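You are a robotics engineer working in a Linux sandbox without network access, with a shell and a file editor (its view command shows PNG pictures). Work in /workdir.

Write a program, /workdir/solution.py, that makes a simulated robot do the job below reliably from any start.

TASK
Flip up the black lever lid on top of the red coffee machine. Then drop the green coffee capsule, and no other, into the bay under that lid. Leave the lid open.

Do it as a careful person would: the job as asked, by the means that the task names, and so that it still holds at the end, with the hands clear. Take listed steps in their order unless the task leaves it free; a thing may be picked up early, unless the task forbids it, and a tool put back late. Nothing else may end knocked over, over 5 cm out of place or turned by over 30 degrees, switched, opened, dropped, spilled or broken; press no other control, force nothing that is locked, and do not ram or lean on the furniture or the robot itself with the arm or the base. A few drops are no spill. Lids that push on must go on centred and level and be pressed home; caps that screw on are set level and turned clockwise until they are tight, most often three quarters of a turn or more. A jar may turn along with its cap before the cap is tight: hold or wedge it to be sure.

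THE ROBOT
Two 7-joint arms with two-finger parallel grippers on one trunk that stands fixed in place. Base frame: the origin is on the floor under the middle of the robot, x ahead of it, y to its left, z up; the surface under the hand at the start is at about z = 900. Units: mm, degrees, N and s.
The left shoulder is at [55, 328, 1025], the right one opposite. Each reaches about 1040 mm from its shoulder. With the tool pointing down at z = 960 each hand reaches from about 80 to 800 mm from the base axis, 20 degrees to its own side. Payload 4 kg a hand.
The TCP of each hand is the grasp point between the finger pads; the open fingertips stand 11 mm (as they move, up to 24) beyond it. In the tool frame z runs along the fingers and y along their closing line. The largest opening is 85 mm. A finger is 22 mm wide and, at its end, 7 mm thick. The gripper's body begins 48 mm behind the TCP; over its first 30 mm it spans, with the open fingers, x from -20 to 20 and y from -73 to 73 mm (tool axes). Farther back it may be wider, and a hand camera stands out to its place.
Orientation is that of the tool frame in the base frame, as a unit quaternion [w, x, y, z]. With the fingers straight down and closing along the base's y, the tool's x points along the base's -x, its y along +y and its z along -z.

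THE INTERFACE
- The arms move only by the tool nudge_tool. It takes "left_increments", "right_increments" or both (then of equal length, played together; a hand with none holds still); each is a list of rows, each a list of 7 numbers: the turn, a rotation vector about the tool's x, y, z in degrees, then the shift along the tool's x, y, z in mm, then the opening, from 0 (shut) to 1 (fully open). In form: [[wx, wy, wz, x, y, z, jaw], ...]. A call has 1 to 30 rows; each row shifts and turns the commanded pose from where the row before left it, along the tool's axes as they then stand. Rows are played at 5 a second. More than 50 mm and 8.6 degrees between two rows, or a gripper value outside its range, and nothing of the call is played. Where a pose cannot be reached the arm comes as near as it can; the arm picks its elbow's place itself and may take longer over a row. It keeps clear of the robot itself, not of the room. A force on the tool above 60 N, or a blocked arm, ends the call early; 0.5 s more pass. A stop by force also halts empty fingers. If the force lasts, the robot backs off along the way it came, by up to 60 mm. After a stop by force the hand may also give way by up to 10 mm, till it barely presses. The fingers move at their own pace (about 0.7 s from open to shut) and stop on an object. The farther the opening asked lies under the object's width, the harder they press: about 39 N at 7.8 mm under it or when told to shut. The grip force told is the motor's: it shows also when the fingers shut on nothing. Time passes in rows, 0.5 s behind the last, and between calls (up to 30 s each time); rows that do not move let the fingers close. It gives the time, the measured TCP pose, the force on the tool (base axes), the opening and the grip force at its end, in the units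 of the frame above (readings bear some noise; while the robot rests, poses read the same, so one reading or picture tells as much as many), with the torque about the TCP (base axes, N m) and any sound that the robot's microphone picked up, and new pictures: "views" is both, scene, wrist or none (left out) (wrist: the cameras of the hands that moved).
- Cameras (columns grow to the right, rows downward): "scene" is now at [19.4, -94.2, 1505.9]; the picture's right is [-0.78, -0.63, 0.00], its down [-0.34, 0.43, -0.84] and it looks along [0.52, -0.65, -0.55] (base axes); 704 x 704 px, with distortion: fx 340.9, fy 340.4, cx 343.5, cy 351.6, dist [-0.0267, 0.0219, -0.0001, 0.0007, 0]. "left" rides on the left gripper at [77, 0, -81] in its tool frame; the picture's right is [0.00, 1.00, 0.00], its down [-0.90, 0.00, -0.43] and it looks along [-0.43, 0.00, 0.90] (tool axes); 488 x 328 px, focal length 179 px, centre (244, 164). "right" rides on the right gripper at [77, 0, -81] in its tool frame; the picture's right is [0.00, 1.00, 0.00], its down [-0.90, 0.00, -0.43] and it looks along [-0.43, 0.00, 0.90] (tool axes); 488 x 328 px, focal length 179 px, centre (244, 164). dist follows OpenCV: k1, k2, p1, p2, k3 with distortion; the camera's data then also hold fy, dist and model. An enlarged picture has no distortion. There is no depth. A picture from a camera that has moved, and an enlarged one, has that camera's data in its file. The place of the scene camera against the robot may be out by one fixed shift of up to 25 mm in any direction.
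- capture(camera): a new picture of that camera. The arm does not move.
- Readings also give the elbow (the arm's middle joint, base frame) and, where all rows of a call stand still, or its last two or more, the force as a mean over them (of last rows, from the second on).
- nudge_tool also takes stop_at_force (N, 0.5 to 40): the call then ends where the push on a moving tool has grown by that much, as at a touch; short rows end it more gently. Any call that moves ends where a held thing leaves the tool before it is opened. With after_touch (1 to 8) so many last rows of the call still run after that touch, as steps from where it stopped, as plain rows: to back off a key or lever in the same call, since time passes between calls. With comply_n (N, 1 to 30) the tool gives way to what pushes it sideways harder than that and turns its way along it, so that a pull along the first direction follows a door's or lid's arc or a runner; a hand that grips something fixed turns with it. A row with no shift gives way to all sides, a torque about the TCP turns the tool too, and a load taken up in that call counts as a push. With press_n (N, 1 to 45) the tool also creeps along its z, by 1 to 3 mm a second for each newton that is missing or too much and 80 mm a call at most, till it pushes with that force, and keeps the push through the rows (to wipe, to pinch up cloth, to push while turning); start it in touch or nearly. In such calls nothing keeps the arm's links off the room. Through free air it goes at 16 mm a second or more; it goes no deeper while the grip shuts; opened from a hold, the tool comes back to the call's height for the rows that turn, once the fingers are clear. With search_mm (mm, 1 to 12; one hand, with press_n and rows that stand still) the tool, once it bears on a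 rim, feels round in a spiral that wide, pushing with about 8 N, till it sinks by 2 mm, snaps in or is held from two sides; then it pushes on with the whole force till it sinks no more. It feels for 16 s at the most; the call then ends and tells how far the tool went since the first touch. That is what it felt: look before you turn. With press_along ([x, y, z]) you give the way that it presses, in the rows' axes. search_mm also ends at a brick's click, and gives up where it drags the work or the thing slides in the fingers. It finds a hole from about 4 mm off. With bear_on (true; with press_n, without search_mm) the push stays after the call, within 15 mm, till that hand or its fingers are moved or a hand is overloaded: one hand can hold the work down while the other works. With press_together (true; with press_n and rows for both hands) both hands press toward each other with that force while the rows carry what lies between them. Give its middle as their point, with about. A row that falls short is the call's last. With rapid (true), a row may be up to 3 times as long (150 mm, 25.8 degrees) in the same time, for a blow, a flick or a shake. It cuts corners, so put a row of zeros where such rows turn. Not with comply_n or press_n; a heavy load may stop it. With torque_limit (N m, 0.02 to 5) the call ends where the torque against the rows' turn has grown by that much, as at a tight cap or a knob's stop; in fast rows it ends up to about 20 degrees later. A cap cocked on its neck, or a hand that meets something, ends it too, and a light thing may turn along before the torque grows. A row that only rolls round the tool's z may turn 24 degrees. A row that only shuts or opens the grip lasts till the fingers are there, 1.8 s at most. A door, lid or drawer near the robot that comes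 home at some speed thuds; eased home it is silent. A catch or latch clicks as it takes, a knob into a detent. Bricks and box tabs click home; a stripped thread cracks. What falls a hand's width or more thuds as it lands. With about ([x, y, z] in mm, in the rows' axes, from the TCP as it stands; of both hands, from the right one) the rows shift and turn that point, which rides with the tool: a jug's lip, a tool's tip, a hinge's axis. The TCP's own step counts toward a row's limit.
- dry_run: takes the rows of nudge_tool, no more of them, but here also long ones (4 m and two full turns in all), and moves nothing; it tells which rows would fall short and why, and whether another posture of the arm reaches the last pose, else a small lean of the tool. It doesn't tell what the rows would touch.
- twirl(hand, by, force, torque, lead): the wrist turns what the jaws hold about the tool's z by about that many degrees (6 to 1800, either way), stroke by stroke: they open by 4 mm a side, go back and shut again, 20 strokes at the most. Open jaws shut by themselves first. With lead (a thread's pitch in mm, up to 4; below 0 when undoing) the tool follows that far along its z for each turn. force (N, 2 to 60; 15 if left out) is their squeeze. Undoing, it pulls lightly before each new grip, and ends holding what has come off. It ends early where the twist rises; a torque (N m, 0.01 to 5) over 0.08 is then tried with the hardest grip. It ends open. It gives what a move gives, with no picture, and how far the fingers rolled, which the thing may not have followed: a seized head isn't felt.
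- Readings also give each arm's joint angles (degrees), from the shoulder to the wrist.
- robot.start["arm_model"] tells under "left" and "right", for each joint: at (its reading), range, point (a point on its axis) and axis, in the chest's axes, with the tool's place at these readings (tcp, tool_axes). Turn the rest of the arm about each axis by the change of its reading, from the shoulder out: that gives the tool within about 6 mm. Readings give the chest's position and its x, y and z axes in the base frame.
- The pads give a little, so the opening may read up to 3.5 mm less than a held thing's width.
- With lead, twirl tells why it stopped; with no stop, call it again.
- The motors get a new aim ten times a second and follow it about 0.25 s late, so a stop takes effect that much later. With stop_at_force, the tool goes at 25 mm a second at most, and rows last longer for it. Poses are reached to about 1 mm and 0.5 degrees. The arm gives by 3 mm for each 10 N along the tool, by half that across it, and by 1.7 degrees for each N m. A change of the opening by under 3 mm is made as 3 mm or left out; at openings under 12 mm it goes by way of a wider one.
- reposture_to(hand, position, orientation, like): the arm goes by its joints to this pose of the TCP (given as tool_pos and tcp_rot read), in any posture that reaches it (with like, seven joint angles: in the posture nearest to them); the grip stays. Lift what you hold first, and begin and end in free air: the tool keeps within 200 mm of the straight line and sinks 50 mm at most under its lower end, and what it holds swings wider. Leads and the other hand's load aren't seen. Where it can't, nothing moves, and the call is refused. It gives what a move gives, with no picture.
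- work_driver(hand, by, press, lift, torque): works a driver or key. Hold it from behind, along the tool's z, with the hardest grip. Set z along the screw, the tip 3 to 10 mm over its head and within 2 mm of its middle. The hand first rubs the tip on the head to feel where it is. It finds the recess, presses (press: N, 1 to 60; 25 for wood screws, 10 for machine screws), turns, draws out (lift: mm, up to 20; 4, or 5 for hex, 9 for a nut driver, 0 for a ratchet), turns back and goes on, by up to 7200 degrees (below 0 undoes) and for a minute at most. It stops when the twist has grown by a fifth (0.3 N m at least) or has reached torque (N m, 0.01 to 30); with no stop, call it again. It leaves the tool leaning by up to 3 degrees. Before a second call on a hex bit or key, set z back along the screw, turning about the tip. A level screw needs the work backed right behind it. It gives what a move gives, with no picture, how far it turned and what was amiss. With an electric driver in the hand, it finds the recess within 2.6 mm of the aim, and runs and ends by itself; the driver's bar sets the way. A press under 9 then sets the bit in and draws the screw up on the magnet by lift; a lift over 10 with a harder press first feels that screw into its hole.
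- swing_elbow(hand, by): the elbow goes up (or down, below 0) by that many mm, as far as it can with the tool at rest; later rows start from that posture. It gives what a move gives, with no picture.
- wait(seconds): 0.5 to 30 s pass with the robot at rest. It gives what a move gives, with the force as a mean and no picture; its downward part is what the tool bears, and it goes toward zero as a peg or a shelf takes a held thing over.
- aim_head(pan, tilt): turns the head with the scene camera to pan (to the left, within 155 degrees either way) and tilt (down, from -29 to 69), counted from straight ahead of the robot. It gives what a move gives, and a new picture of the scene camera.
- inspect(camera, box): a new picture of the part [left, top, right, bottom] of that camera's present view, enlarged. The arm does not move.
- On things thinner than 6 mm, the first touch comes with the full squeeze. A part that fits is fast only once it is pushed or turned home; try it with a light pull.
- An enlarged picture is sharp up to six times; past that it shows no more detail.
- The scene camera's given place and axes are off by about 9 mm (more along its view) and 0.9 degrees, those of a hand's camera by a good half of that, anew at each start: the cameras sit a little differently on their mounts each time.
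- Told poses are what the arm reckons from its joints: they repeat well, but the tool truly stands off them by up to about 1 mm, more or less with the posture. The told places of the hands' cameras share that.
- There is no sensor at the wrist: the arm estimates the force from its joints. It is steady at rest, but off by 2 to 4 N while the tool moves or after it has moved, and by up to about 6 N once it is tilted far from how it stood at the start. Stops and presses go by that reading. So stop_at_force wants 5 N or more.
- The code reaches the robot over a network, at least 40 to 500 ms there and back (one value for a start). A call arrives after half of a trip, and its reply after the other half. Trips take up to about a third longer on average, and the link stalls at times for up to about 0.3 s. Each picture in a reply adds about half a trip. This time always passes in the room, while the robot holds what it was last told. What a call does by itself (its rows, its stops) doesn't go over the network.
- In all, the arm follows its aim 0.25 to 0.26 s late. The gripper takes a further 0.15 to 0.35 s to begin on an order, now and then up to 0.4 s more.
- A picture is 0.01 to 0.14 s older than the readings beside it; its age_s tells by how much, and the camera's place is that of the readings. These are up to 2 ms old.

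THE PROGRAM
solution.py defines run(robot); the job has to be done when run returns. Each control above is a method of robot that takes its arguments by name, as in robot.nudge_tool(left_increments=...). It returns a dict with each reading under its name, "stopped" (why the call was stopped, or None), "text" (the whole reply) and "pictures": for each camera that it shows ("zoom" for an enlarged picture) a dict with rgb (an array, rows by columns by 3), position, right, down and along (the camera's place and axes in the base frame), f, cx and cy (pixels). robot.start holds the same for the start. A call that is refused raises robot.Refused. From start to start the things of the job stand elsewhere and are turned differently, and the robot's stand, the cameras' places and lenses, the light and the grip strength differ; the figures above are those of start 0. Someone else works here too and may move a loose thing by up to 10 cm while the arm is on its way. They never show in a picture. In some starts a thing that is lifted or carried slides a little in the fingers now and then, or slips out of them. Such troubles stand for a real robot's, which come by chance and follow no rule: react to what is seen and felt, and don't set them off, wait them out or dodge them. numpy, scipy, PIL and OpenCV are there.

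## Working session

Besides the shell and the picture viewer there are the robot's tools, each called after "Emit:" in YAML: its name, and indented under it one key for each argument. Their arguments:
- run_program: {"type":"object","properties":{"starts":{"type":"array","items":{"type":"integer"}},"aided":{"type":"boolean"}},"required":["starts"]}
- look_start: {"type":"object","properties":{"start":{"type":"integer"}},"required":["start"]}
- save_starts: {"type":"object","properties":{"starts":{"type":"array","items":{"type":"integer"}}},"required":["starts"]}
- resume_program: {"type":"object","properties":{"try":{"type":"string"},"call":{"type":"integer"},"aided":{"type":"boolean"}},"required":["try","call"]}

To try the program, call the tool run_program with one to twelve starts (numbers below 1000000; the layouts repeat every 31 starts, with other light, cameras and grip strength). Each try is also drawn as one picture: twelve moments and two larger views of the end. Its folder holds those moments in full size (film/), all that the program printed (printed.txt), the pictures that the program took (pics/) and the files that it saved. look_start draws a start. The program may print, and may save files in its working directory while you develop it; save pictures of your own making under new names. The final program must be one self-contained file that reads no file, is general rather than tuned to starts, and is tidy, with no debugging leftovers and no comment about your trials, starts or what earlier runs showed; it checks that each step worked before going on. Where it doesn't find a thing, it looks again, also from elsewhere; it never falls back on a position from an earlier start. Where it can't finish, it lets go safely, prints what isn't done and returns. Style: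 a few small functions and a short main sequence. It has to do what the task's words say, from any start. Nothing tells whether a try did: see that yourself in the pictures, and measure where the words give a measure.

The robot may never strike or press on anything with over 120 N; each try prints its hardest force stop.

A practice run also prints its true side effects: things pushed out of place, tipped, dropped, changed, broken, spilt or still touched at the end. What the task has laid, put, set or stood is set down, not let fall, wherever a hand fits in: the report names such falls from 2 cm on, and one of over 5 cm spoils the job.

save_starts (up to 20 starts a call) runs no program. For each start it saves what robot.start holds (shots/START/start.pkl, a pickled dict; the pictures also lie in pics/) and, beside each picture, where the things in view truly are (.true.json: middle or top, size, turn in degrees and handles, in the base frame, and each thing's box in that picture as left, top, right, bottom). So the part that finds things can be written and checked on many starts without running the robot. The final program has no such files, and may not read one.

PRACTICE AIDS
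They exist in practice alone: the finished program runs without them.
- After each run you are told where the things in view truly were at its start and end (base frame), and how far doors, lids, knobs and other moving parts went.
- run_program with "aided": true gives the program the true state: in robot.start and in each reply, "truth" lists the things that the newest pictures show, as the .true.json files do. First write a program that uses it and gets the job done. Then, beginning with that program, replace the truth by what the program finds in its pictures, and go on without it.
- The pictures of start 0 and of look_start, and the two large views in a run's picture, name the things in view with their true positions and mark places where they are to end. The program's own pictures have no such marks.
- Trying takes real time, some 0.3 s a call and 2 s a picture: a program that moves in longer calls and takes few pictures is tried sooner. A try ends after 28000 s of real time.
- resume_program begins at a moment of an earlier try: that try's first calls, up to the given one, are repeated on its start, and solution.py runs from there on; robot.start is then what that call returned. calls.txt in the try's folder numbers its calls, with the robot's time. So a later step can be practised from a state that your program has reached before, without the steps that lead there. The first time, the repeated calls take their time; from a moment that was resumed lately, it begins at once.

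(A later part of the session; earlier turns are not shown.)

View /workdir/m1.png

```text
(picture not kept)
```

```bash
cd /workdir; cat > solution.py <<'E'
import numpy as np
def proj(p,P):
    d=np.array(P)-p['position']; z=d@p['along']
    return p['cx']+p['f']*(d@p['right'])/z, p['cy']+p['f']*(d@p['down'])/z
def run(robot):
    T=robot.start['truth']
    print(T)
    T=T['things'] if isinstance(T,dict) else T
    lid=[t for t in T if t['name']=='capsule lid'][0]
    p=robot.start['pictures']['scene']
    u,v=proj(p,lid['centre'])
    robot.inspect(camera='scene',box=[int(u-55),int(v-25),int(u+62),int(v+92)])
    robot.inspect(camera='scene',box=[int(u-30),int(v-25),int(u+30),int(v+35)])
E
```

```text
(no output)
```

Emit:
run_program:
  starts: [0,14]
  aided: true

```text
start 0: the program ran to its end; ended at 1 s after 2 calls; force stops 0; side effects: none; picture: runs/004_start0/film.png
truly, at the start (base frame, mm): capsule lid middle [523.0, -720.0, 1142.0], turned to -0.0 degrees (shut 0.0, open 95.0); coffee capsule middle [138.0, -633.0, 913.0], turned 89.0 degrees; coffee capsule middle [173.0, -822.0, 917.0], turned -84.0 degrees; coffee capsule middle [133.0, -827.0, 917.0], turned -84.0 degrees; capsule box middle [155.0, -844.0, 942.0], turned 6.0 degrees; coffee capsule middle [177.0, -862.0, 917.0], turned -84.0 degrees; coffee capsule middle [137.0, -866.0, 917.0], turned -84.0 degrees; kitchen roll middle [71.0, -999.0, 1045.0], turned -84.0 degrees; beige pot middle [252.0, -1000.0, 1003.0], turned -84.0 degrees; oven function dial middle [423.0, 161.0, 785.0], turned to 0.0 degrees (shut 0.0, open 180.0); front left hob knob middle [432.0, 82.0, 783.0], turned to 0.0 degrees (shut 0.0, open 270.0); capsule coffee machine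 middle [567.0, -816.0, 1019.0], turned -156.0 degrees
truly, at the end (base frame, mm): capsule lid middle [523.0, -720.0, 1142.0], turned to -0.0 degrees (shut 0.0, open 95.0); coffee capsule middle [138.0, -633.0, 913.0], turned 89.0 degrees; coffee capsule middle [173.0, -822.0, 917.0], turned -84.0 degrees; coffee capsule middle [133.0, -827.0, 917.0], turned -84.0 degrees; capsule box middle [155.0, -844.0, 942.0], turned 6.0 degrees; coffee capsule middle [177.0, -862.0, 917.0], turned -84.0 degrees; coffee capsule middle [137.0, -866.0, 917.0], turned -84.0 degrees; kitchen roll middle [71.0, -999.0, 1045.0], turned -84.0 degrees; beige pot middle [252.0, -1000.0, 1003.0], turned -84.0 degrees; oven function dial middle [423.0, 161.0, 785.0], turned to 0.0 degrees (shut 0.0, open 180.0); coffee machine lungo key middle [532.0, -837.0, 1110.0], slid to -0.0 (shut 0.0, open 3.0); front left hob knob middle [432.0, 82.0, 783.0], turned to 0.0 degrees (shut 0.0, open 270.0); capsule coffee machine middle [567.0, -816.0, 1019.0], turned -156.0 degrees; coffee machine power key middle [548.0, -871.0, 1110.0], slid to -0.0 (shut 0.0, open 3.0)
truly, parts that move: capsule lid turns from 0 (shut) to 95 (open) degrees: -0 at the start, -0 to -0 on the way, -0 at the end; oven function dial turns from 0 (shut) to 180 (open) degrees: 0 at the start, 0 to 0 on the way, 0 at the end; front left hob knob turns from 0 (shut) to 270 (open) degrees: 0 at the start, 0 to 0 on the way, 0 at the end; coffee machine lungo key slides from 0 (shut) to 3 (open) mm: -0 at the start, -0 to -0 on the way, -0 at the end; coffee machine power key slides from 0 (shut) to 3 (open) mm: -0 at the start, -0 to -0 on the way, -0 at the end
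[{'name': 'capsule lid', 'centre': [523.0, -720.0, 1142.0], 'handles': [[505.0, -679.0, 1143.0]], 'moves': 'turns', 'axis': [0.91, 0.41, 0.0], 'pivot': [551.0, -782.0, 1141.0], 'now': -0.0, 'shut_open': [0.0, 95.0]}, {'name': 'coffee capsule', 'centre': [138.0, -633.0, 913.0], 'size': [33.0, 31.0, 27.0], 'yaw': 89.0, 'tilt': 0, 'foot_top_z': [900.0, 927.0]}, {'name': 'coffee capsule', 'centre': [173.0, -822.0, 917.0], 'size': [33.0, 31.0, 27.0], 'yaw': -84.0, 'tilt': 0, 'foot_top_z': [904.0, 931.0]}, {'name': 'coffee capsule', 'centre': [133.0, -827.0, 917.0], 'size': [33.0, 31.0, 27.0], 'yaw': -84.0, 'tilt': 0, 'foot_top_z': [904.0, 931.0]}, {'name': 'capsule box', 'centre': [155.0, -844.0, 942.0], 'size': [200.0, 140.0, 85.0], 'yaw': 6.0, 'tilt': 0, 'foot_top_z': [900.0, 985.0]}, {'name': 'coffee capsule', 'centre': [177.0, -862.0, 917.0], 'size': [33.0, 31.0, 27.0], 'yaw': -84.0, 'tilt': 0, 'foot_top_z': [904.0, 931.0]}, {'name': 'coffee capsule', 'centre': [137.0, -866.0, 917.0], 'size': [33.0, 31.0, 27.0], 'yaw': -84.0, 'tilt': 0, 'foot_top_z': [904.0, 931.0]}, {'name': 'kitchen roll', 'centre': [71.0, -999.0, 1045.0], 'size': [62.0, 62.0, 290.0], 'yaw': -84.0, 'tilt': 0, 'foot_top_z': [900.0, 1190.0]}, {'name': 'beige pot', 'centre': [252.0, -1000.0, 1003.0], 'size': [148.0, 144.0, 205.0], 'yaw': -84.0, 'tilt': 0, 'foot_top_z': [900.0, 1105.0]}, {'name': 'oven function dial', 'centre': [423.0, 161.0, 785.0], 'handles': [[418.0, 161.0, 785.0]], 'moves': 'turns', 'axis': [0.99, 0.11, 0.0], 'pivot': [432.0, 162.0, 785.0], 'now': 0.0, 'shut_open': [0.0, 180.0]}, {'name': 'front left hob knob', 'centre': [432.0, 82.0, 783.0], 'handles': [[427.0, 81.0, 783.0]], 'moves': 'turns', 'axis': [0.99, 0.11, 0.0], 'pivot': [441.0, 83.0, 783.0], 'now': 0.0, 'shut_open': [0.0, 270.0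]}, {'name': 'capsule coffee machine', 'centre': [567.0, -816.0, 1019.0], 'size': [124.0, 365.0, 238.0], 'yaw': -156.0, 'tilt': 0, 'foot_top_z': [900.0, 1138.0]}]

start 14: the program ran to its end; ended at 0 s after 2 calls; force stops 0; side effects: none; picture: runs/004_start14/film.png
truly, at the start (base frame, mm): capsule lid middle [900.0, -122.0, 1142.0], turned to -0.0 degrees (shut 0.0, open 95.0); coffee capsule middle [502.0, -194.0, 913.0], turned -126.0 degrees; back left hob knob middle [329.0, 350.0, 783.0], turned to 0.0 degrees (shut 0.0, open 270.0); front left hob knob middle [279.0, 392.0, 783.0], turned to 0.0 degrees (shut 0.0, open 270.0); back right hob knob middle [490.0, 216.0, 783.0], turned to 0.0 degrees (shut 0.0, open 270.0); oven function dial middle [217.0, 443.0, 785.0], turned to 0.0 degrees (shut 0.0, open 180.0); coffee capsule middle [693.0, -470.0, 917.0], turned -40.0 degrees; front right hob knob middle [540.0, 174.0, 783.0], turned to 0.0 degrees (shut 0.0, open 270.0); coffee capsule middle [718.0, -439.0, 917.0], turned -40.0 degrees; capsule box middle [721.0, -467.0, 942.0], turned 50.0 degrees; coffee capsule middle [723.0, -495.0, 917.0], turned -40.0 degrees; coffee capsule middle [749.0, -465.0, 917.0], turned -40.0 degrees
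truly, at the end (base frame, mm): capsule lid middle [900.0, -122.0, 1142.0], turned to -0.0 degrees (shut 0.0, open 95.0); coffee capsule middle [502.0, -194.0, 913.0], turned -126.0 degrees; back left hob knob middle [329.0, 350.0, 783.0], turned to 0.0 degrees (shut 0.0, open 270.0); front left hob knob middle [279.0, 392.0, 783.0], turned to 0.0 degrees (shut 0.0, open 270.0); back right hob knob middle [490.0, 216.0, 783.0], turned to 0.0 degrees (shut 0.0, open 270.0); oven function dial middle [217.0, 443.0, 785.0], turned to 0.0 degrees (shut 0.0, open 180.0); coffee capsule middle [693.0, -470.0, 917.0], turned -40.0 degrees; front right hob knob middle [540.0, 174.0, 783.0], turned to 0.0 degrees (shut 0.0, open 270.0); coffee capsule middle [718.0, -439.0, 917.0], turned -40.0 degrees; capsule box middle [721.0, -467.0, 942.0], turned 50.0 degrees; coffee capsule middle [723.0, -495.0, 917.0], turned -40.0 degrees; coffee capsule middle [749.0, -465.0, 917.0], turned -40.0 degrees
truly, parts that move: capsule lid turns from 0 (shut) to 95 (open) degrees: -0 at the start, -0 to -0 on the way, -0 at the end; back left hob knob turns from 0 (shut) to 270 (open) degrees: 0 at the start, 0 to 0 on the way, 0 at the end; front left hob knob turns from 0 (shut) to 270 (open) degrees: 0 at the start, 0 to 0 on the way, 0 at the end; back right hob knob turns from 0 (shut) to 270 (open) degrees: 0 at the start, 0 to 0 on the way, 0 at the end; oven function dial turns from 0 (shut) to 180 (open) degrees: 0 at the start, 0 to 0 on the way, 0 at the end; front right hob knob turns from 0 (shut) to 270 (open) degrees: 0 at the start, 0 to 0 on the way, 0 at the end
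[{'name': 'capsule lid', 'centre': [900.0, -122.0, 1142.0], 'handles': [[858.0, -106.0, 1143.0]], 'moves': 'turns', 'axis': [0.37, 0.93, 0.0], 'pivot': [963.0, -148.0, 1141.0], 'now': -0.0, 'shut_open': [0.0, 95.0]}, {'name': 'coffee capsule', 'centre': [502.0, -194.0, 913.0], 'size': [33.0, 31.0, 27.0], 'yaw': -126.0, 'tilt': 0, 'foot_top_z': [900.0, 927.0]}, {'name': 'back left hob knob', 'centre': [329.0, 350.0, 783.0], 'handles': [[326.0, 347.0, 783.0]], 'moves': 'turns', 'axis': [0.64, 0.77, 0.0], 'pivot': [335.0, 358.0, 783.0], 'now': 0.0, 'shut_open': [0.0, 270.0]}, {'name': 'front left hob knob', 'centre': [279.0, 392.0, 783.0], 'handles': [[276.0, 389.0, 783.0]], 'moves': 'turns', 'axis': [0.64, 0.77, 0.0], 'pivot': [285.0, 399.0, 783.0], 'now': 0.0, 'shut_open': [0.0, 270.0]}, {'name': 'back right hob knob', 'centre': [490.0, 216.0, 783.0], 'handles': [[487.0, 212.0, 783.0]], 'moves': 'turns', 'axis': [0.64, 0.77, 0.0], 'pivot': [496.0, 223.0, 783.0], 'now': 0.0, 'shut_open': [0.0, 270.0]}, {'name': 'oven function dial', 'centre': [217.0, 443.0, 785.0], 'handles': [[214.0, 440.0, 785.0]], 'moves': 'turns', 'axis': [0.64, 0.77, 0.0], 'pivot': [223.0, 451.0, 785.0], 'now': 0.0, 'shut_open': [0.0, 180.0]}, {'name': 'coffee capsule', 'centre': [693.0, -470.0, 917.0], 'size': [33.0, 31.0, 27.0], 'yaw': -40.0, 'tilt': 0, 'foot_top_z': [904.0, 931.0]}, {'name': 'front right hob knob', 'centre': [540.0, 174.0, 783.0], 'handles': [[537.0, 171.0, 783.0]], 'moves': 'turns', 'axis': [0.64, 0.77, 0.0], 'pivot': [546.0, 182.0, 783.0], 'now': 0.0, 'shut_open': [0.0, 270.0]}, {'name': 'coffee capsule', 'centre': [718.0, -439.0, 917.0], 'size': [33.0, 31.0, 27.0], 'yaw': -40.0, 'tilt': 0, 'foot_top_z': [904.0, 931.0]}, {'name': 'capsule box', 'centre': [721.0, -467.0, 942.0], 'size':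 [200.0, 140.0, 85.0], 'yaw': 50.0, 'tilt': 0, 'foot_top_z': [900.0, 985.0]}, {'name': 'coffee capsule', 'centre': [723.0, -495.0, 917.0], 'size': [33.0, 31.0, 27.0], 'yaw': -40.0, 'tilt': 0, 'foot_top_z': [904.0, 931.0]}, {'name': 'coffee capsule', 'centre': [749.0, -465.0, 917.0], 'size': [33.0, 31.0, 27.0], 'yaw': -40.0, 'tilt': 0, 'foot_top_z': [904.0, 931.0]}]
```

```bash
cd /workdir; ls runs/004_start0 runs/004_start0/*; cat runs/004_start0/pics/001*.json; python3 -c "
from PIL import Image
import glob
f=sorted(glob.glob('runs/004_start*/pics/*zoom*.png'))
print(f,[Image.open(x).size for x in f])
im=Image.new('RGB',(1400,1400))
for i,x in enumerate(f): im.paste(Image.open(x).resize((700,700)),(i%2*700,i//2*700))
im.save('m.png')"
```

```text
runs/004_start0/calls.txt
runs/004_start0/film.png
runs/004_start0/printed.txt
runs/004_start0/solution.py

runs/004_start0:
calls.txt
film
film.png
pics
printed.txt
solution.py

runs/004_start0/film:
00_0s.png
01_0s.png
02_0s.png
03_0s.png
04_0s.png
05_0s.png
06_1s.png
07_1s.png
08_1s.png
09_1s.png
10_1s.png
11_1s.png

runs/004_start0/pics:
000_left.json
000_left.png
000_right.json
000_right.png
000_scene.json
000_scene.png
001_zoom.json
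001_zoom.png
002_zoom.json
002_zoom.png
{"position": [19.4, -94.2, 1505.9], "right": [-0.7806, -0.6251, 0.0], "down": [-0.3415, 0.4265, -0.8375], "along": [0.5235, -0.6537, -0.5464], "f": 2044.1, "cx": 340.0, "cy": 466.8, "age_s": 0.098}['runs/004_start0/pics/001_zoom.png', 'runs/004_start0/pics/002_zoom.png', 'runs/004_start14/pics/001_zoom.png', 'runs/004_start14/pics/002_zoom.png'] [(704, 704), (704, 704), (704, 704), (704, 704)]
```

View /workdir/m.png

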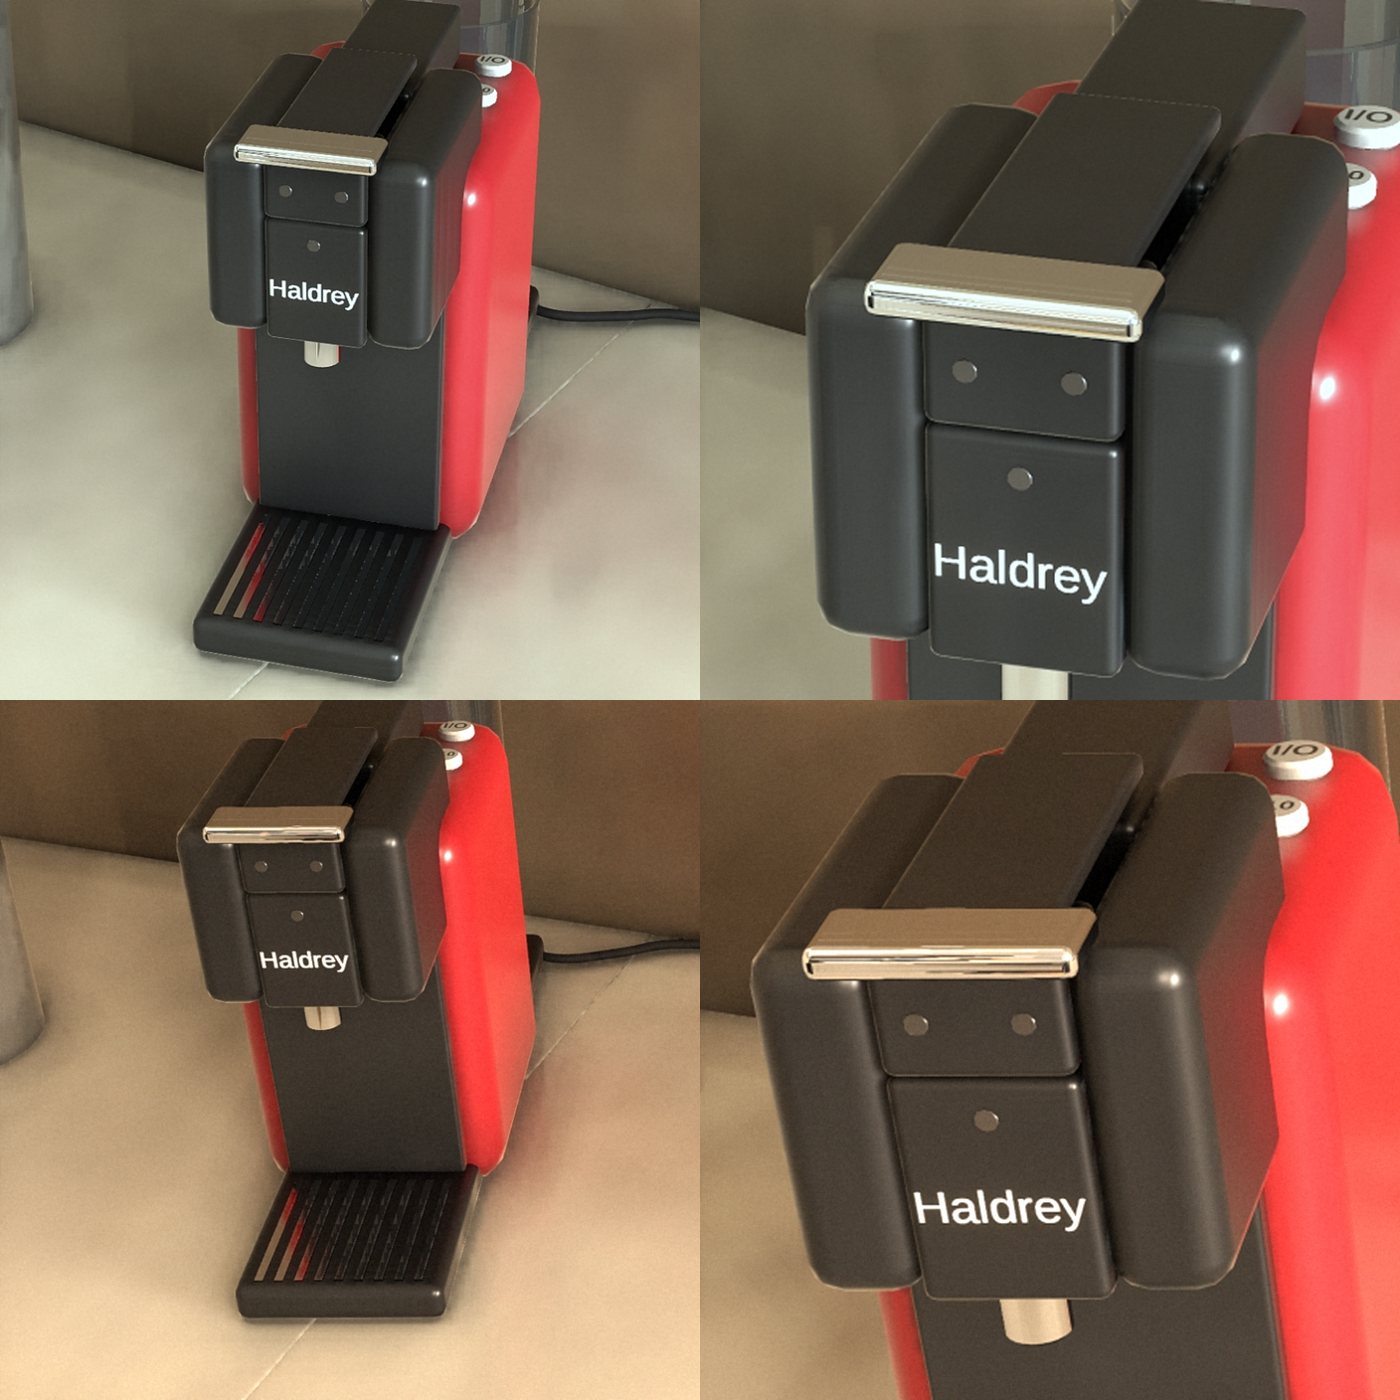

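View /workdir/runs/004_start14/film.png

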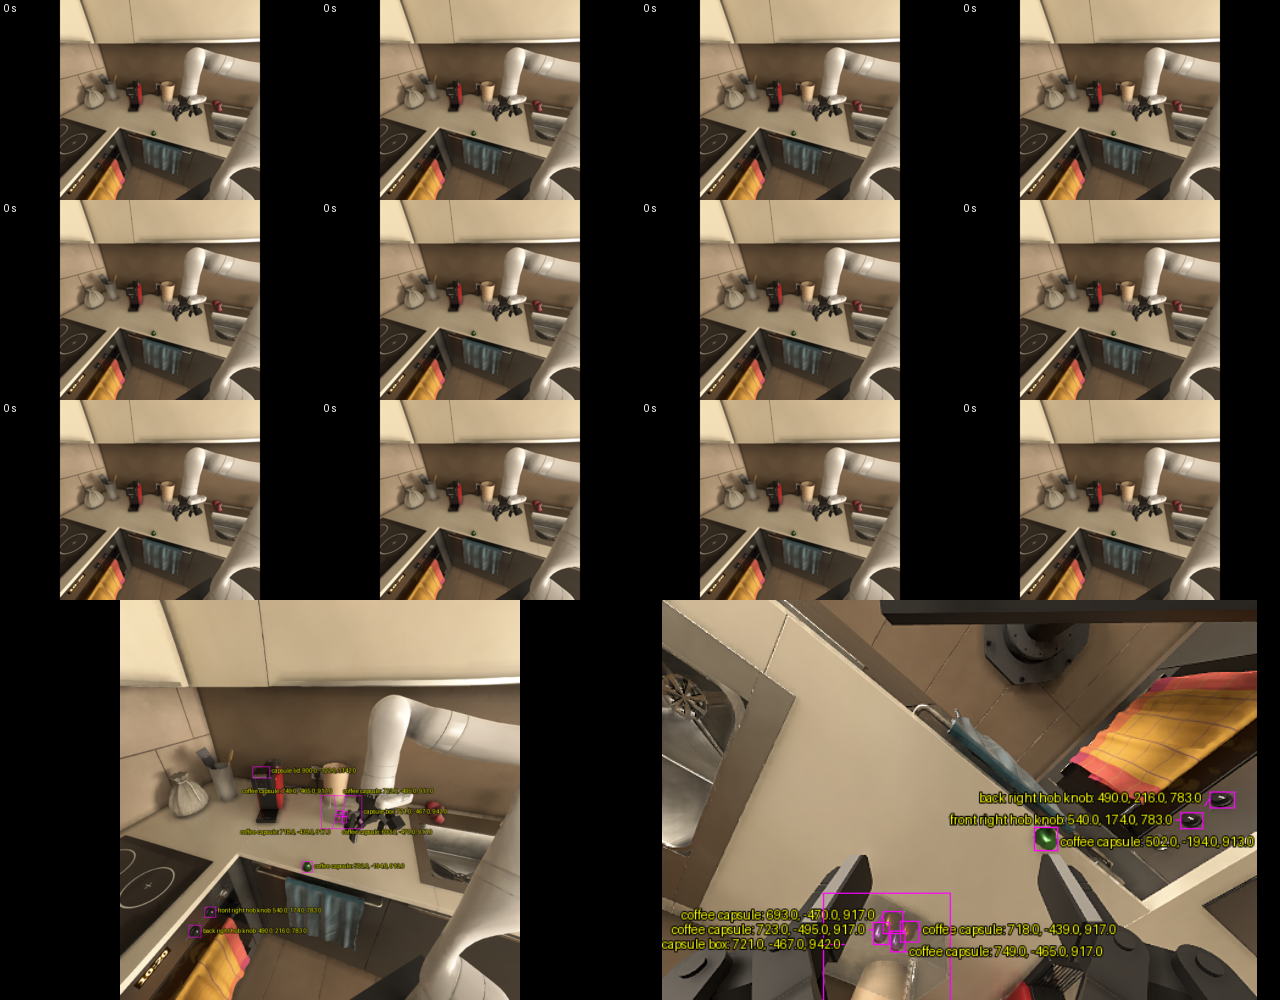

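```bash
cd /workdir; cat > common.py <<'E'
import json,pickle,numpy as np,cv2
def load(s):
    st=pickle.load(open(f'shots/{s}/start.pkl','rb'))
    T=json.load(open(f'shots/{s}/pics/000_scene.true.json'))['things']
    return st,T
def mframe(T):
    "origin at handle on the floor level z=0; x = right seen from front, y = into machine"
    lid=[t for t in T if t['name']=='capsule lid'][0]
    h=np.array(lid['handles'][0]);p=np.array(lid['pivot'])
    d=(p-h);d[2]=0;d/=np.linalg.norm(d)
    a=np.array(lid['axis']);a/=np.linalg.norm(a);d2=np.array([a[1],-a[0],0])
    d=d+d2;d/=np.linalg.norm(d)
    R=np.array([[d[1],-d[0],0],d,[0,0,1]]).T
    o=(h+p-113*d)/2;o[2]=0
    return R,o
def pic(path):
    j=json.load(open(path.replace('.png','.json')))
    for k in('position','right','down','along','dist'):
        if k in j:j[k]=np.array(j[k],float)
    j['rgb']=cv2.imread(path)[:,:,::-1].copy()
    return j
E
python3 - <<'E'
from common import *
np.set_printoptions(precision=0,suppress=True)
for s in range(31):
    st,T=load(s);R,o=mframe(T)
    f=lambda p:(np.array(p)-o)@R
    out=[f(t['centre'])[:2] for t in T if t['name'] in('capsule box',)]
    cap=[f(t['centre'])[:2] for t in T if t['name']=='coffee capsule' and t['centre'][2]<915]
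    print(s,'robot',f([0,0,0])[:2],'hd %.0f'%np.degrees(np.arctan2(*(np.array([1,0,0])@R)[[1,0]])),'RS',f([55,-328,0])[:2],'LS',f([55,328,0])[:2],'box',out,'cap',cap, 'rt',f(st['right_tool_pos'])[:2],'lt',f(st['left_tool_pos'])[:2])
    if s in(0,1,20):
        for t in T: print('    ',t['name'],f(t.get('centre',t.get('top'))),t.get('size'))
E
```

```text
0 robot [ 183. -826.] hd 156 RS [ 267. -504.] LS [   -2. -1103.] box [array([387.,   7.])] cap [array([ 316., -192.])] rt [ 302. -161.] lt [-296. -979.]
     capsule lid [   0.   45. 1142.] None
     coffee capsule [ 316. -192.  913.] [33.0, 31.0, 27.0]
     coffee capsule [361.  -5. 917.] [33.0, 31.0, 27.0]
     coffee capsule [400. -17. 917.] [33.0, 31.0, 27.0]
     capsule box [387.   7. 942.] [200.0, 140.0, 85.0]
     coffee capsule [374.  33. 917.] [33.0, 31.0, 27.0]
     coffee capsule [412.  20. 917.] [33.0, 31.0, 27.0]
     kitchen roll [ 527.  114. 1045.] [62.0, 62.0, 290.0]
     beige pot [ 362.  189. 1003.] [148.0, 144.0, 205.0]
     oven function dial [-269. -800.  785.] None
     front left hob knob [-245. -724.  783.] None
     capsule coffee machine [  -1.  150. 1019.] [124.0, 365.0, 238.0]
1 robot [ 201. -854.] hd 167 RS [ 221. -522.] LS [   73. -1161.] box [array([387.,   7.])] cap [array([ 306., -317.])] rt [ 190. -178.] lt [ -239. -1095.]
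     capsule lid [  -0.   45. 1142.] None
     coffee capsule [ 306. -317.  913.] [33.0, 31.0, 27.0]
     coffee capsule [362.  -6. 917.] [33.0, 31.0, 27.0]
     capsule box [387.   7. 942.] [200.0, 140.0, 85.0]
     coffee capsule [400. -18. 917.] [33.0, 31.0, 27.0]
     coffee capsule [374.  32. 917.] [33.0, 31.0, 27.0]
     coffee capsule [412.  20. 917.] [33.0, 31.0, 27.0]
     capsule coffee machine [  -0.  151. 1019.] [124.0, 365.0, 238.0]
     coffee machine power key [  40.  193. 1110.] None
     beige pot [ 362.  189. 1003.] [148.0, 144.0, 205.0]
2 robot [ 202. -864.] hd 120 RS [ 457. -652.] LS [-110. -981.] box [array([386.,   6.])] cap [array([ 197., -212.])] rt [ 303. -372.] lt [-276. -709.]
3 robot [ 268. -877.] hd 116 RS [ 540. -686.] LS [ -51. -969.] box [array([387.,   8.])] cap [array([ 360., -124.])] rt [ 356. -282.] lt [-196. -685.]
4 robot [ 260. -826.] hd 116 RS [ 531. -633.] LS [ -59. -920.] box [array([387.,   8.])] cap [array([ 422., -334.])] rt [ 398. -344.] lt [-205. -638.]
5 robot [ 203. -835.] hd 123 RS [ 447. -610.] LS [-102. -969.] box [array([387.,   7.])] cap [array([ 236., -226.])] rt [ 279. -339.] lt [-282. -706.]
6 robot [ 217. -868.] hd 122 RS [ 466. -647.] LS [ -90. -995.] box [array([386.,   6.])] cap [array([ 600., -309.])] rt [ 305. -373.] lt [-265. -728.]
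7 robot [ 226. -858.] hd 110 RS [ 514. -692.] LS [-101. -920.] box [array([387.,   6.])] cap [array([ 576., -170.])] rt [ 367. -274.] lt [-218. -624.]
8 robot [ 209. -891.] hd 119 RS [ 469. -685.] LS [ -105. -1002.] box [] cap [array([ 242., -264.])] rt [ 321. -403.] lt [-266. -727.]
9 robot [ 243. -891.] hd 122 RS [ 492. -670.] LS [  -64. -1019.] box [] cap [array([ 284., -271.])] rt [ 329. -396.] lt [-240. -753.]
10 robot [ 218. -881.] hd 115 RS [ 491. -692.] LS [-102. -971.] box [] cap [array([ 189., -208.])] rt [ 362. -400.] lt [-244. -686.]
11 robot [ 261. -831.] hd 121 RS [ 513. -614.] LS [ -48. -955.] box [array([387.,   6.])] cap [array([ 290., -128.])] rt [ 353. -338.] lt [-220. -686.]
12 robot [ 231. -822.] hd 113 RS [ 510. -641.] LS [ -92. -902.] box [array([386.,   6.])] cap [array([ 515., -308.])] rt [ 340. -231.] lt [-225. -613.]
13 robot [ 281. -843.] hd 119 RS [ 540. -634.] LS [ -31. -956.] box [array([386.,   7.])] cap [array([ 440., -158.])] rt [ 328. -244.] lt [-194. -682.]
14 robot [ 219. -836.] hd 112 RS [ 504. -664.] LS [-106. -907.] box [array([386.,   6.])] cap [array([ 214., -298.])] rt [ 393. -365.] lt [-230. -613.]
15 robot [ 204. -860.] hd 116 RS [ 474. -667.] LS [-115. -955.] box [array([386.,   6.])] cap [array([ 411., -180.])] rt [ 341. -377.] lt [-261. -672.]
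16 robot [ 251. -823.] hd 118 RS [ 515. -620.] LS [ -65. -928.] box [array([386.,   8.])] cap [array([ 333., -183.])] rt [ 371. -335.] lt [-220. -650.]
17 robot [ 205. -861.] hd 168 RS [ 220. -529.] LS [   82. -1170.] box [] cap [] rt [ -90. -455.] lt [ -231. -1110.]
18 robot [ 216. -862.] hd 113 RS [ 495. -681.] LS [-107. -942.] box [array([387.,   7.])] cap [array([ 171., -234.])] rt [ 376. -385.] lt [-240. -652.]
19 robot [ 241. -835.] hd 114 RS [ 517. -649.] LS [ -80. -920.] box [array([387.,   8.])] cap [array([ 433., -307.])] rt [ 340. -242.] lt [-219. -633.]
20 robot [ 181. -840.] hd 22 RS [  357. -1122.] LS [ 107. -515.] box [] cap [array([ 511., -125.])] rt [  654. -1008.] lt [ -18. -194.]
     capsule lid [  -0.   45. 1142.] None
     coffee capsule [ 511. -125.  913.] [33.0, 31.0, 27.0]
     capsule bay [  -0.   67. 1108.] [42.0, 44.0]
     capsule coffee machine [  -0.  150. 1019.] [124.0, 365.0, 238.0]
     oven temperature dial [-119. -328.  785.] None
     coffee machine power key [  40.  192. 1110.] None
     front right hob knob [-143. -400.  783.] None
21 robot [ 256. -827.] hd 123 RS [ 502. -603.] LS [ -50. -958.] box [array([387.,   8.])] cap [array([ 196., -112.])] rt [ 335. -331.] lt [-229. -694.]
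22 robot [ 267. -835.] hd 111 RS [ 555. -668.] LS [ -59. -899.] box [array([387.,   7.])] cap [array([ 474., -285.])] rt [ 450. -367.] lt [-178. -603.]
23 robot [ 219. -898.] hd 117 RS [ 486. -699.] LS [ -97. -998.] box [array([386.,   8.])] cap [array([ 222., -118.])] rt [ 290. -300.] lt [-250. -718.]
24 robot [ 248. -867.] hd 113 RS [ 527. -686.] LS [ -74. -947.] box [array([387.,   7.])] cap [array([ 237., -259.])] rt [ 408. -390.] lt [-208. -657.]
25 robot [ 209. -846.] hd 155 RS [ 296. -525.] LS [   21. -1121.] box [array([386.,   7.])] cap [array([ 370., -282.])] rt [ 335. -182.] lt [-271. -994.]
26 robot [ 217. -827.] hd 122 RS [ 468. -609.] LS [ -91. -952.] box [array([387.,   6.])] cap [array([ 282., -123.])] rt [ 308. -334.] lt [-264. -684.]
27 robot [ 254. -840.] hd 111 RS [ 540. -671.] LS [ -72. -907.] box [array([387.,   7.])] cap [array([ 433., -180.])] rt [ 432. -370.] lt [-193. -613.]
28 robot [ 177. -893.] hd 121 RS [ 431. -679.] LS [ -134. -1013.] box [array([387.,   8.])] cap [array([ 377., -144.])] rt [ 211. -293.] lt [-303. -743.]
29 robot [ 274. -836.] hd 122 RS [ 524. -616.] LS [ -34. -962.] box [array([387.,   8.])] cap [array([ 354., -168.])] rt [ 362. -342.] lt [-208. -694.]
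30 robot [ 202. -882.] hd 115 RS [ 476. -693.] LS [-118. -971.] box [array([387.,   6.])] cap [array([ 447., -230.])] rt [ 296. -288.] lt [-260. -684.]
```

```bash
cd /workdir; python3 - <<'E'
from common import *
for s in range(31):
    st,T=load(s)
    print(s,st['right_joint angles'],st['left_joint angles'])
print(load(3)[0]['arm_model'])
from PIL import Image
im=Image.new('RGB',(1408,704))
for i,s in enumerate([14,20]): im.paste(Image.open(f'shots/{s}/pics/000_scene.png'),(704*i,0))
im.save('m.png')
E
```

```text
0 [-94.6, 4.7, -24.4, 86.7, 2.0, 88.9, -109.7] [-107.6, -17.5, -80.3, 89.8, -17.4, 93.0, -153.2]
1 [-96.1, 4.9, -26.0, 86.7, 2.2, 88.9, -109.9] [-106.4, -14.3, -83.7, 89.8, -14.2, 91.6, -157.5]
2 [-109.5, -21.5, -76.7, 89.9, -21.0, 94.9, -148.2] [-107.5, -17.6, -80.3, 89.8, -17.4, 93.0, -153.3]
3 [39.0, 25.1, 66.5, 72.0, -22.9, 96.8, -157.5] [-109.3, -21.2, -77.1, 89.8, -20.7, 94.8, -148.6]
4 [-107.7, -17.3, -80.8, 89.9, -17.2, 92.9, -153.6] [112.2, -37.3, 63.4, 92.8, 33.7, 103.2, 134.7]
5 [112.5, -37.2, 63.7, 92.8, 33.9, 103.2, 134.3] [-108.7, -20.2, -77.9, 89.8, -19.8, 94.2, -149.9]
6 [-107.7, -17.3, -80.8, 89.8, -17.1, 93.0, -153.6] [-106.4, -14.3, -83.7, 89.9, -14.3, 91.6, -157.5]
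7 [39.2, 25.0, 66.7, 72.1, -23.0, 96.9, -157.5] [-109.3, -21.2, -77.0, 89.8, -20.7, 94.8, -148.6]
8 [80.4, -7.3, 73.9, 92.9, 7.0, 89.1, 173.4] [-67.6, 29.6, -105.5, 89.8, 28.7, 97.8, 144.1]
9 [-107.7, -17.3, -80.8, 89.8, -17.1, 92.8, -153.5] [-106.5, -14.3, -83.6, 89.8, -14.3, 91.7, -157.4]
10 [-109.4, -21.5, -76.7, 89.9, -21.0, 94.9, -148.2] [-107.5, -17.7, -80.4, 89.8, -17.4, 93.0, -153.2]
11 [-109.4, -21.7, -76.8, 89.9, -21.1, 94.9, -148.2] [-107.6, -17.6, -80.3, 89.9, -17.4, 93.0, -153.3]
12 [39.2, 25.0, 66.6, 72.1, -23.0, 96.8, -157.5] [113.0, -37.8, 63.3, 92.8, 34.3, 103.7, 133.7]
13 [39.2, 25.0, 66.6, 72.1, -23.0, 96.8, -157.6] [-109.3, -21.2, -77.1, 89.8, -20.7, 94.8, -148.6]
14 [112.6, -37.2, 63.8, 92.8, 33.9, 103.2, 134.4] [-108.7, -20.2, -77.8, 89.9, -19.8, 94.2, -149.8]
15 [-109.4, -21.5, -76.7, 89.8, -21.0, 94.9, -148.2] [-107.6, -17.6, -80.4, 89.8, -17.4, 93.0, -153.3]
16 [112.5, -37.2, 63.7, 92.8, 33.9, 103.2, 134.4] [-108.8, -20.2, -78.0, 89.9, -19.8, 94.3, -149.9]
17 [80.3, -7.1, 74.1, 93.0, 6.9, 89.0, 173.3] [-67.6, 29.6, -105.5, 89.8, 28.7, 97.7, 144.2]
18 [112.5, -37.3, 63.8, 92.8, 34.0, 103.3, 134.4] [-107.1, -16.4, -81.5, 89.8, -16.3, 92.5, -154.8]
19 [39.1, 25.0, 66.6, 72.1, -23.0, 96.8, -157.5] [113.0, -37.8, 63.2, 92.8, 34.3, 103.7, 133.6]
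20 [116.8, -42.0, 60.0, 92.7, 37.4, 107.4, 128.2] [-103.1, 4.5, -14.5, 86.8, 1.0, 89.0, -91.4]
21 [-109.4, -21.6, -76.7, 89.9, -21.1, 94.9, -148.3] [-107.6, -17.6, -80.3, 89.8, -17.4, 93.0, -153.3]
22 [115.1, -40.0, 61.6, 92.8, 35.9, 105.6, 130.8] [-109.6, -21.8, -76.5, 89.9, -21.2, 95.0, -147.9]
23 [39.1, 24.9, 66.6, 72.0, -23.0, 96.9, -157.5] [113.0, -37.8, 63.3, 92.8, 34.3, 103.7, 133.6]
24 [-109.6, -21.5, -76.7, 89.9, -21.0, 94.9, -148.2] [-107.5, -17.6, -80.4, 89.8, -17.4, 93.0, -153.2]
25 [-98.4, 5.0, -28.6, 86.6, 2.4, 89.0, -110.2] [-109.3, -21.3, -76.9, 89.8, -20.9, 94.8, -148.5]
26 [-109.3, -21.2, -77.1, 89.9, -20.8, 94.8, -148.6] [-109.5, -21.5, -77.0, 89.9, -20.7, 94.8, -148.3]
27 [115.0, -40.0, 61.7, 92.8, 35.9, 105.5, 130.8] [111.3, -35.8, 64.8, 92.8, 32.7, 102.0, 136.3]
28 [39.1, 25.0, 66.6, 72.1, -23.0, 96.8, -157.5] [-109.3, -21.2, -77.0, 89.8, -20.7, 94.8, -148.5]
29 [-107.7, -17.2, -80.8, 89.8, -17.2, 93.1, -153.5] [-106.4, -14.3, -83.7, 89.8, -14.3, 91.7, -157.5]
30 [39.1, 25.0, 66.6, 72.1, -23.0, 96.8, -157.5] [-109.3, -21.2, -77.1, 89.8, -20.7, 94.7, -148.8]
{'left': {'at': [-109.3, -21.19, -77.06, 89.8, -20.67, 94.76, -148.63], 'range': [[-175.0, 175.0], [-126.0, 126.0], [-175.0, 175.0], [2.0, 145.0], [-175.0, 175.0], [-117.0, 117.0], [-175.0, 175.0]], 'point': [[60.0, 330.0, -128.4], [54.9, 328.2, 0.0], [74.0, 254.3, 196.2], [102.4, 177.6, 390.1], [283.1, 280.5, 405.4], [373.4, 335.3, 414.3], [373.6, 335.3, 246.8]], 'axis': [[0.0, 0.0, -1.0], [-0.9438, -0.3305, 0.0], [0.1195, -0.3412, 0.9324], [-0.5117, 0.7836, 0.3523], [0.8512, 0.518, 0.0841], [-0.5199, 0.8542, 0.0006], [0.0007, 0.0012, -1.0]], 'slides': [False, False, False, False, False, False, False], 'tcp': [373.7, 335.5, 104.8], 'tool_axes': [[-1.0, 0.0007, -0.0007], [0.0007, 1.0, 0.0012], [0.0007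, 0.0012, -1.0]]}, 'right': {'at': [39.01, 25.05, 66.52, 72.0, -22.92, 96.82, -157.52], 'range': [[-175.0, 175.0], [-126.0, 126.0], [-175.0, 175.0], [2.0, 145.0], [-175.0, 175.0], [-117.0, 117.0], [-175.0, 175.0]], 'point': [[60.0, -330.0, -128.4], [63.4, -334.2, 0.0], [136.6, -283.1, 190.6], [208.3, -221.7, 378.7], [402.1, -295.4, 401.1], [499.4, -335.4, 413.8], [499.4, -335.6, 246.4]], 'axis': [[0.0, 0.0, 1.0], [-0.6295, 0.777, 0.0], [-0.329, -0.2665, -0.9059], [0.3948, 0.8326, -0.3884], [-0.9175, 0.3793, -0.1196], [0.3822, 0.9241, -0.0018], [-0.0001, 0.002, 1.0]], 'slides': [False, False, False, False, False, False, False], 'tcp': [499.5, -335.9, 104.3], 'tool_axes': [[-1.0, -0.0002, -0.0001], [-0.0002, 1.0, -0.002], [0.0001, -0.002, -1.0]]}}
```

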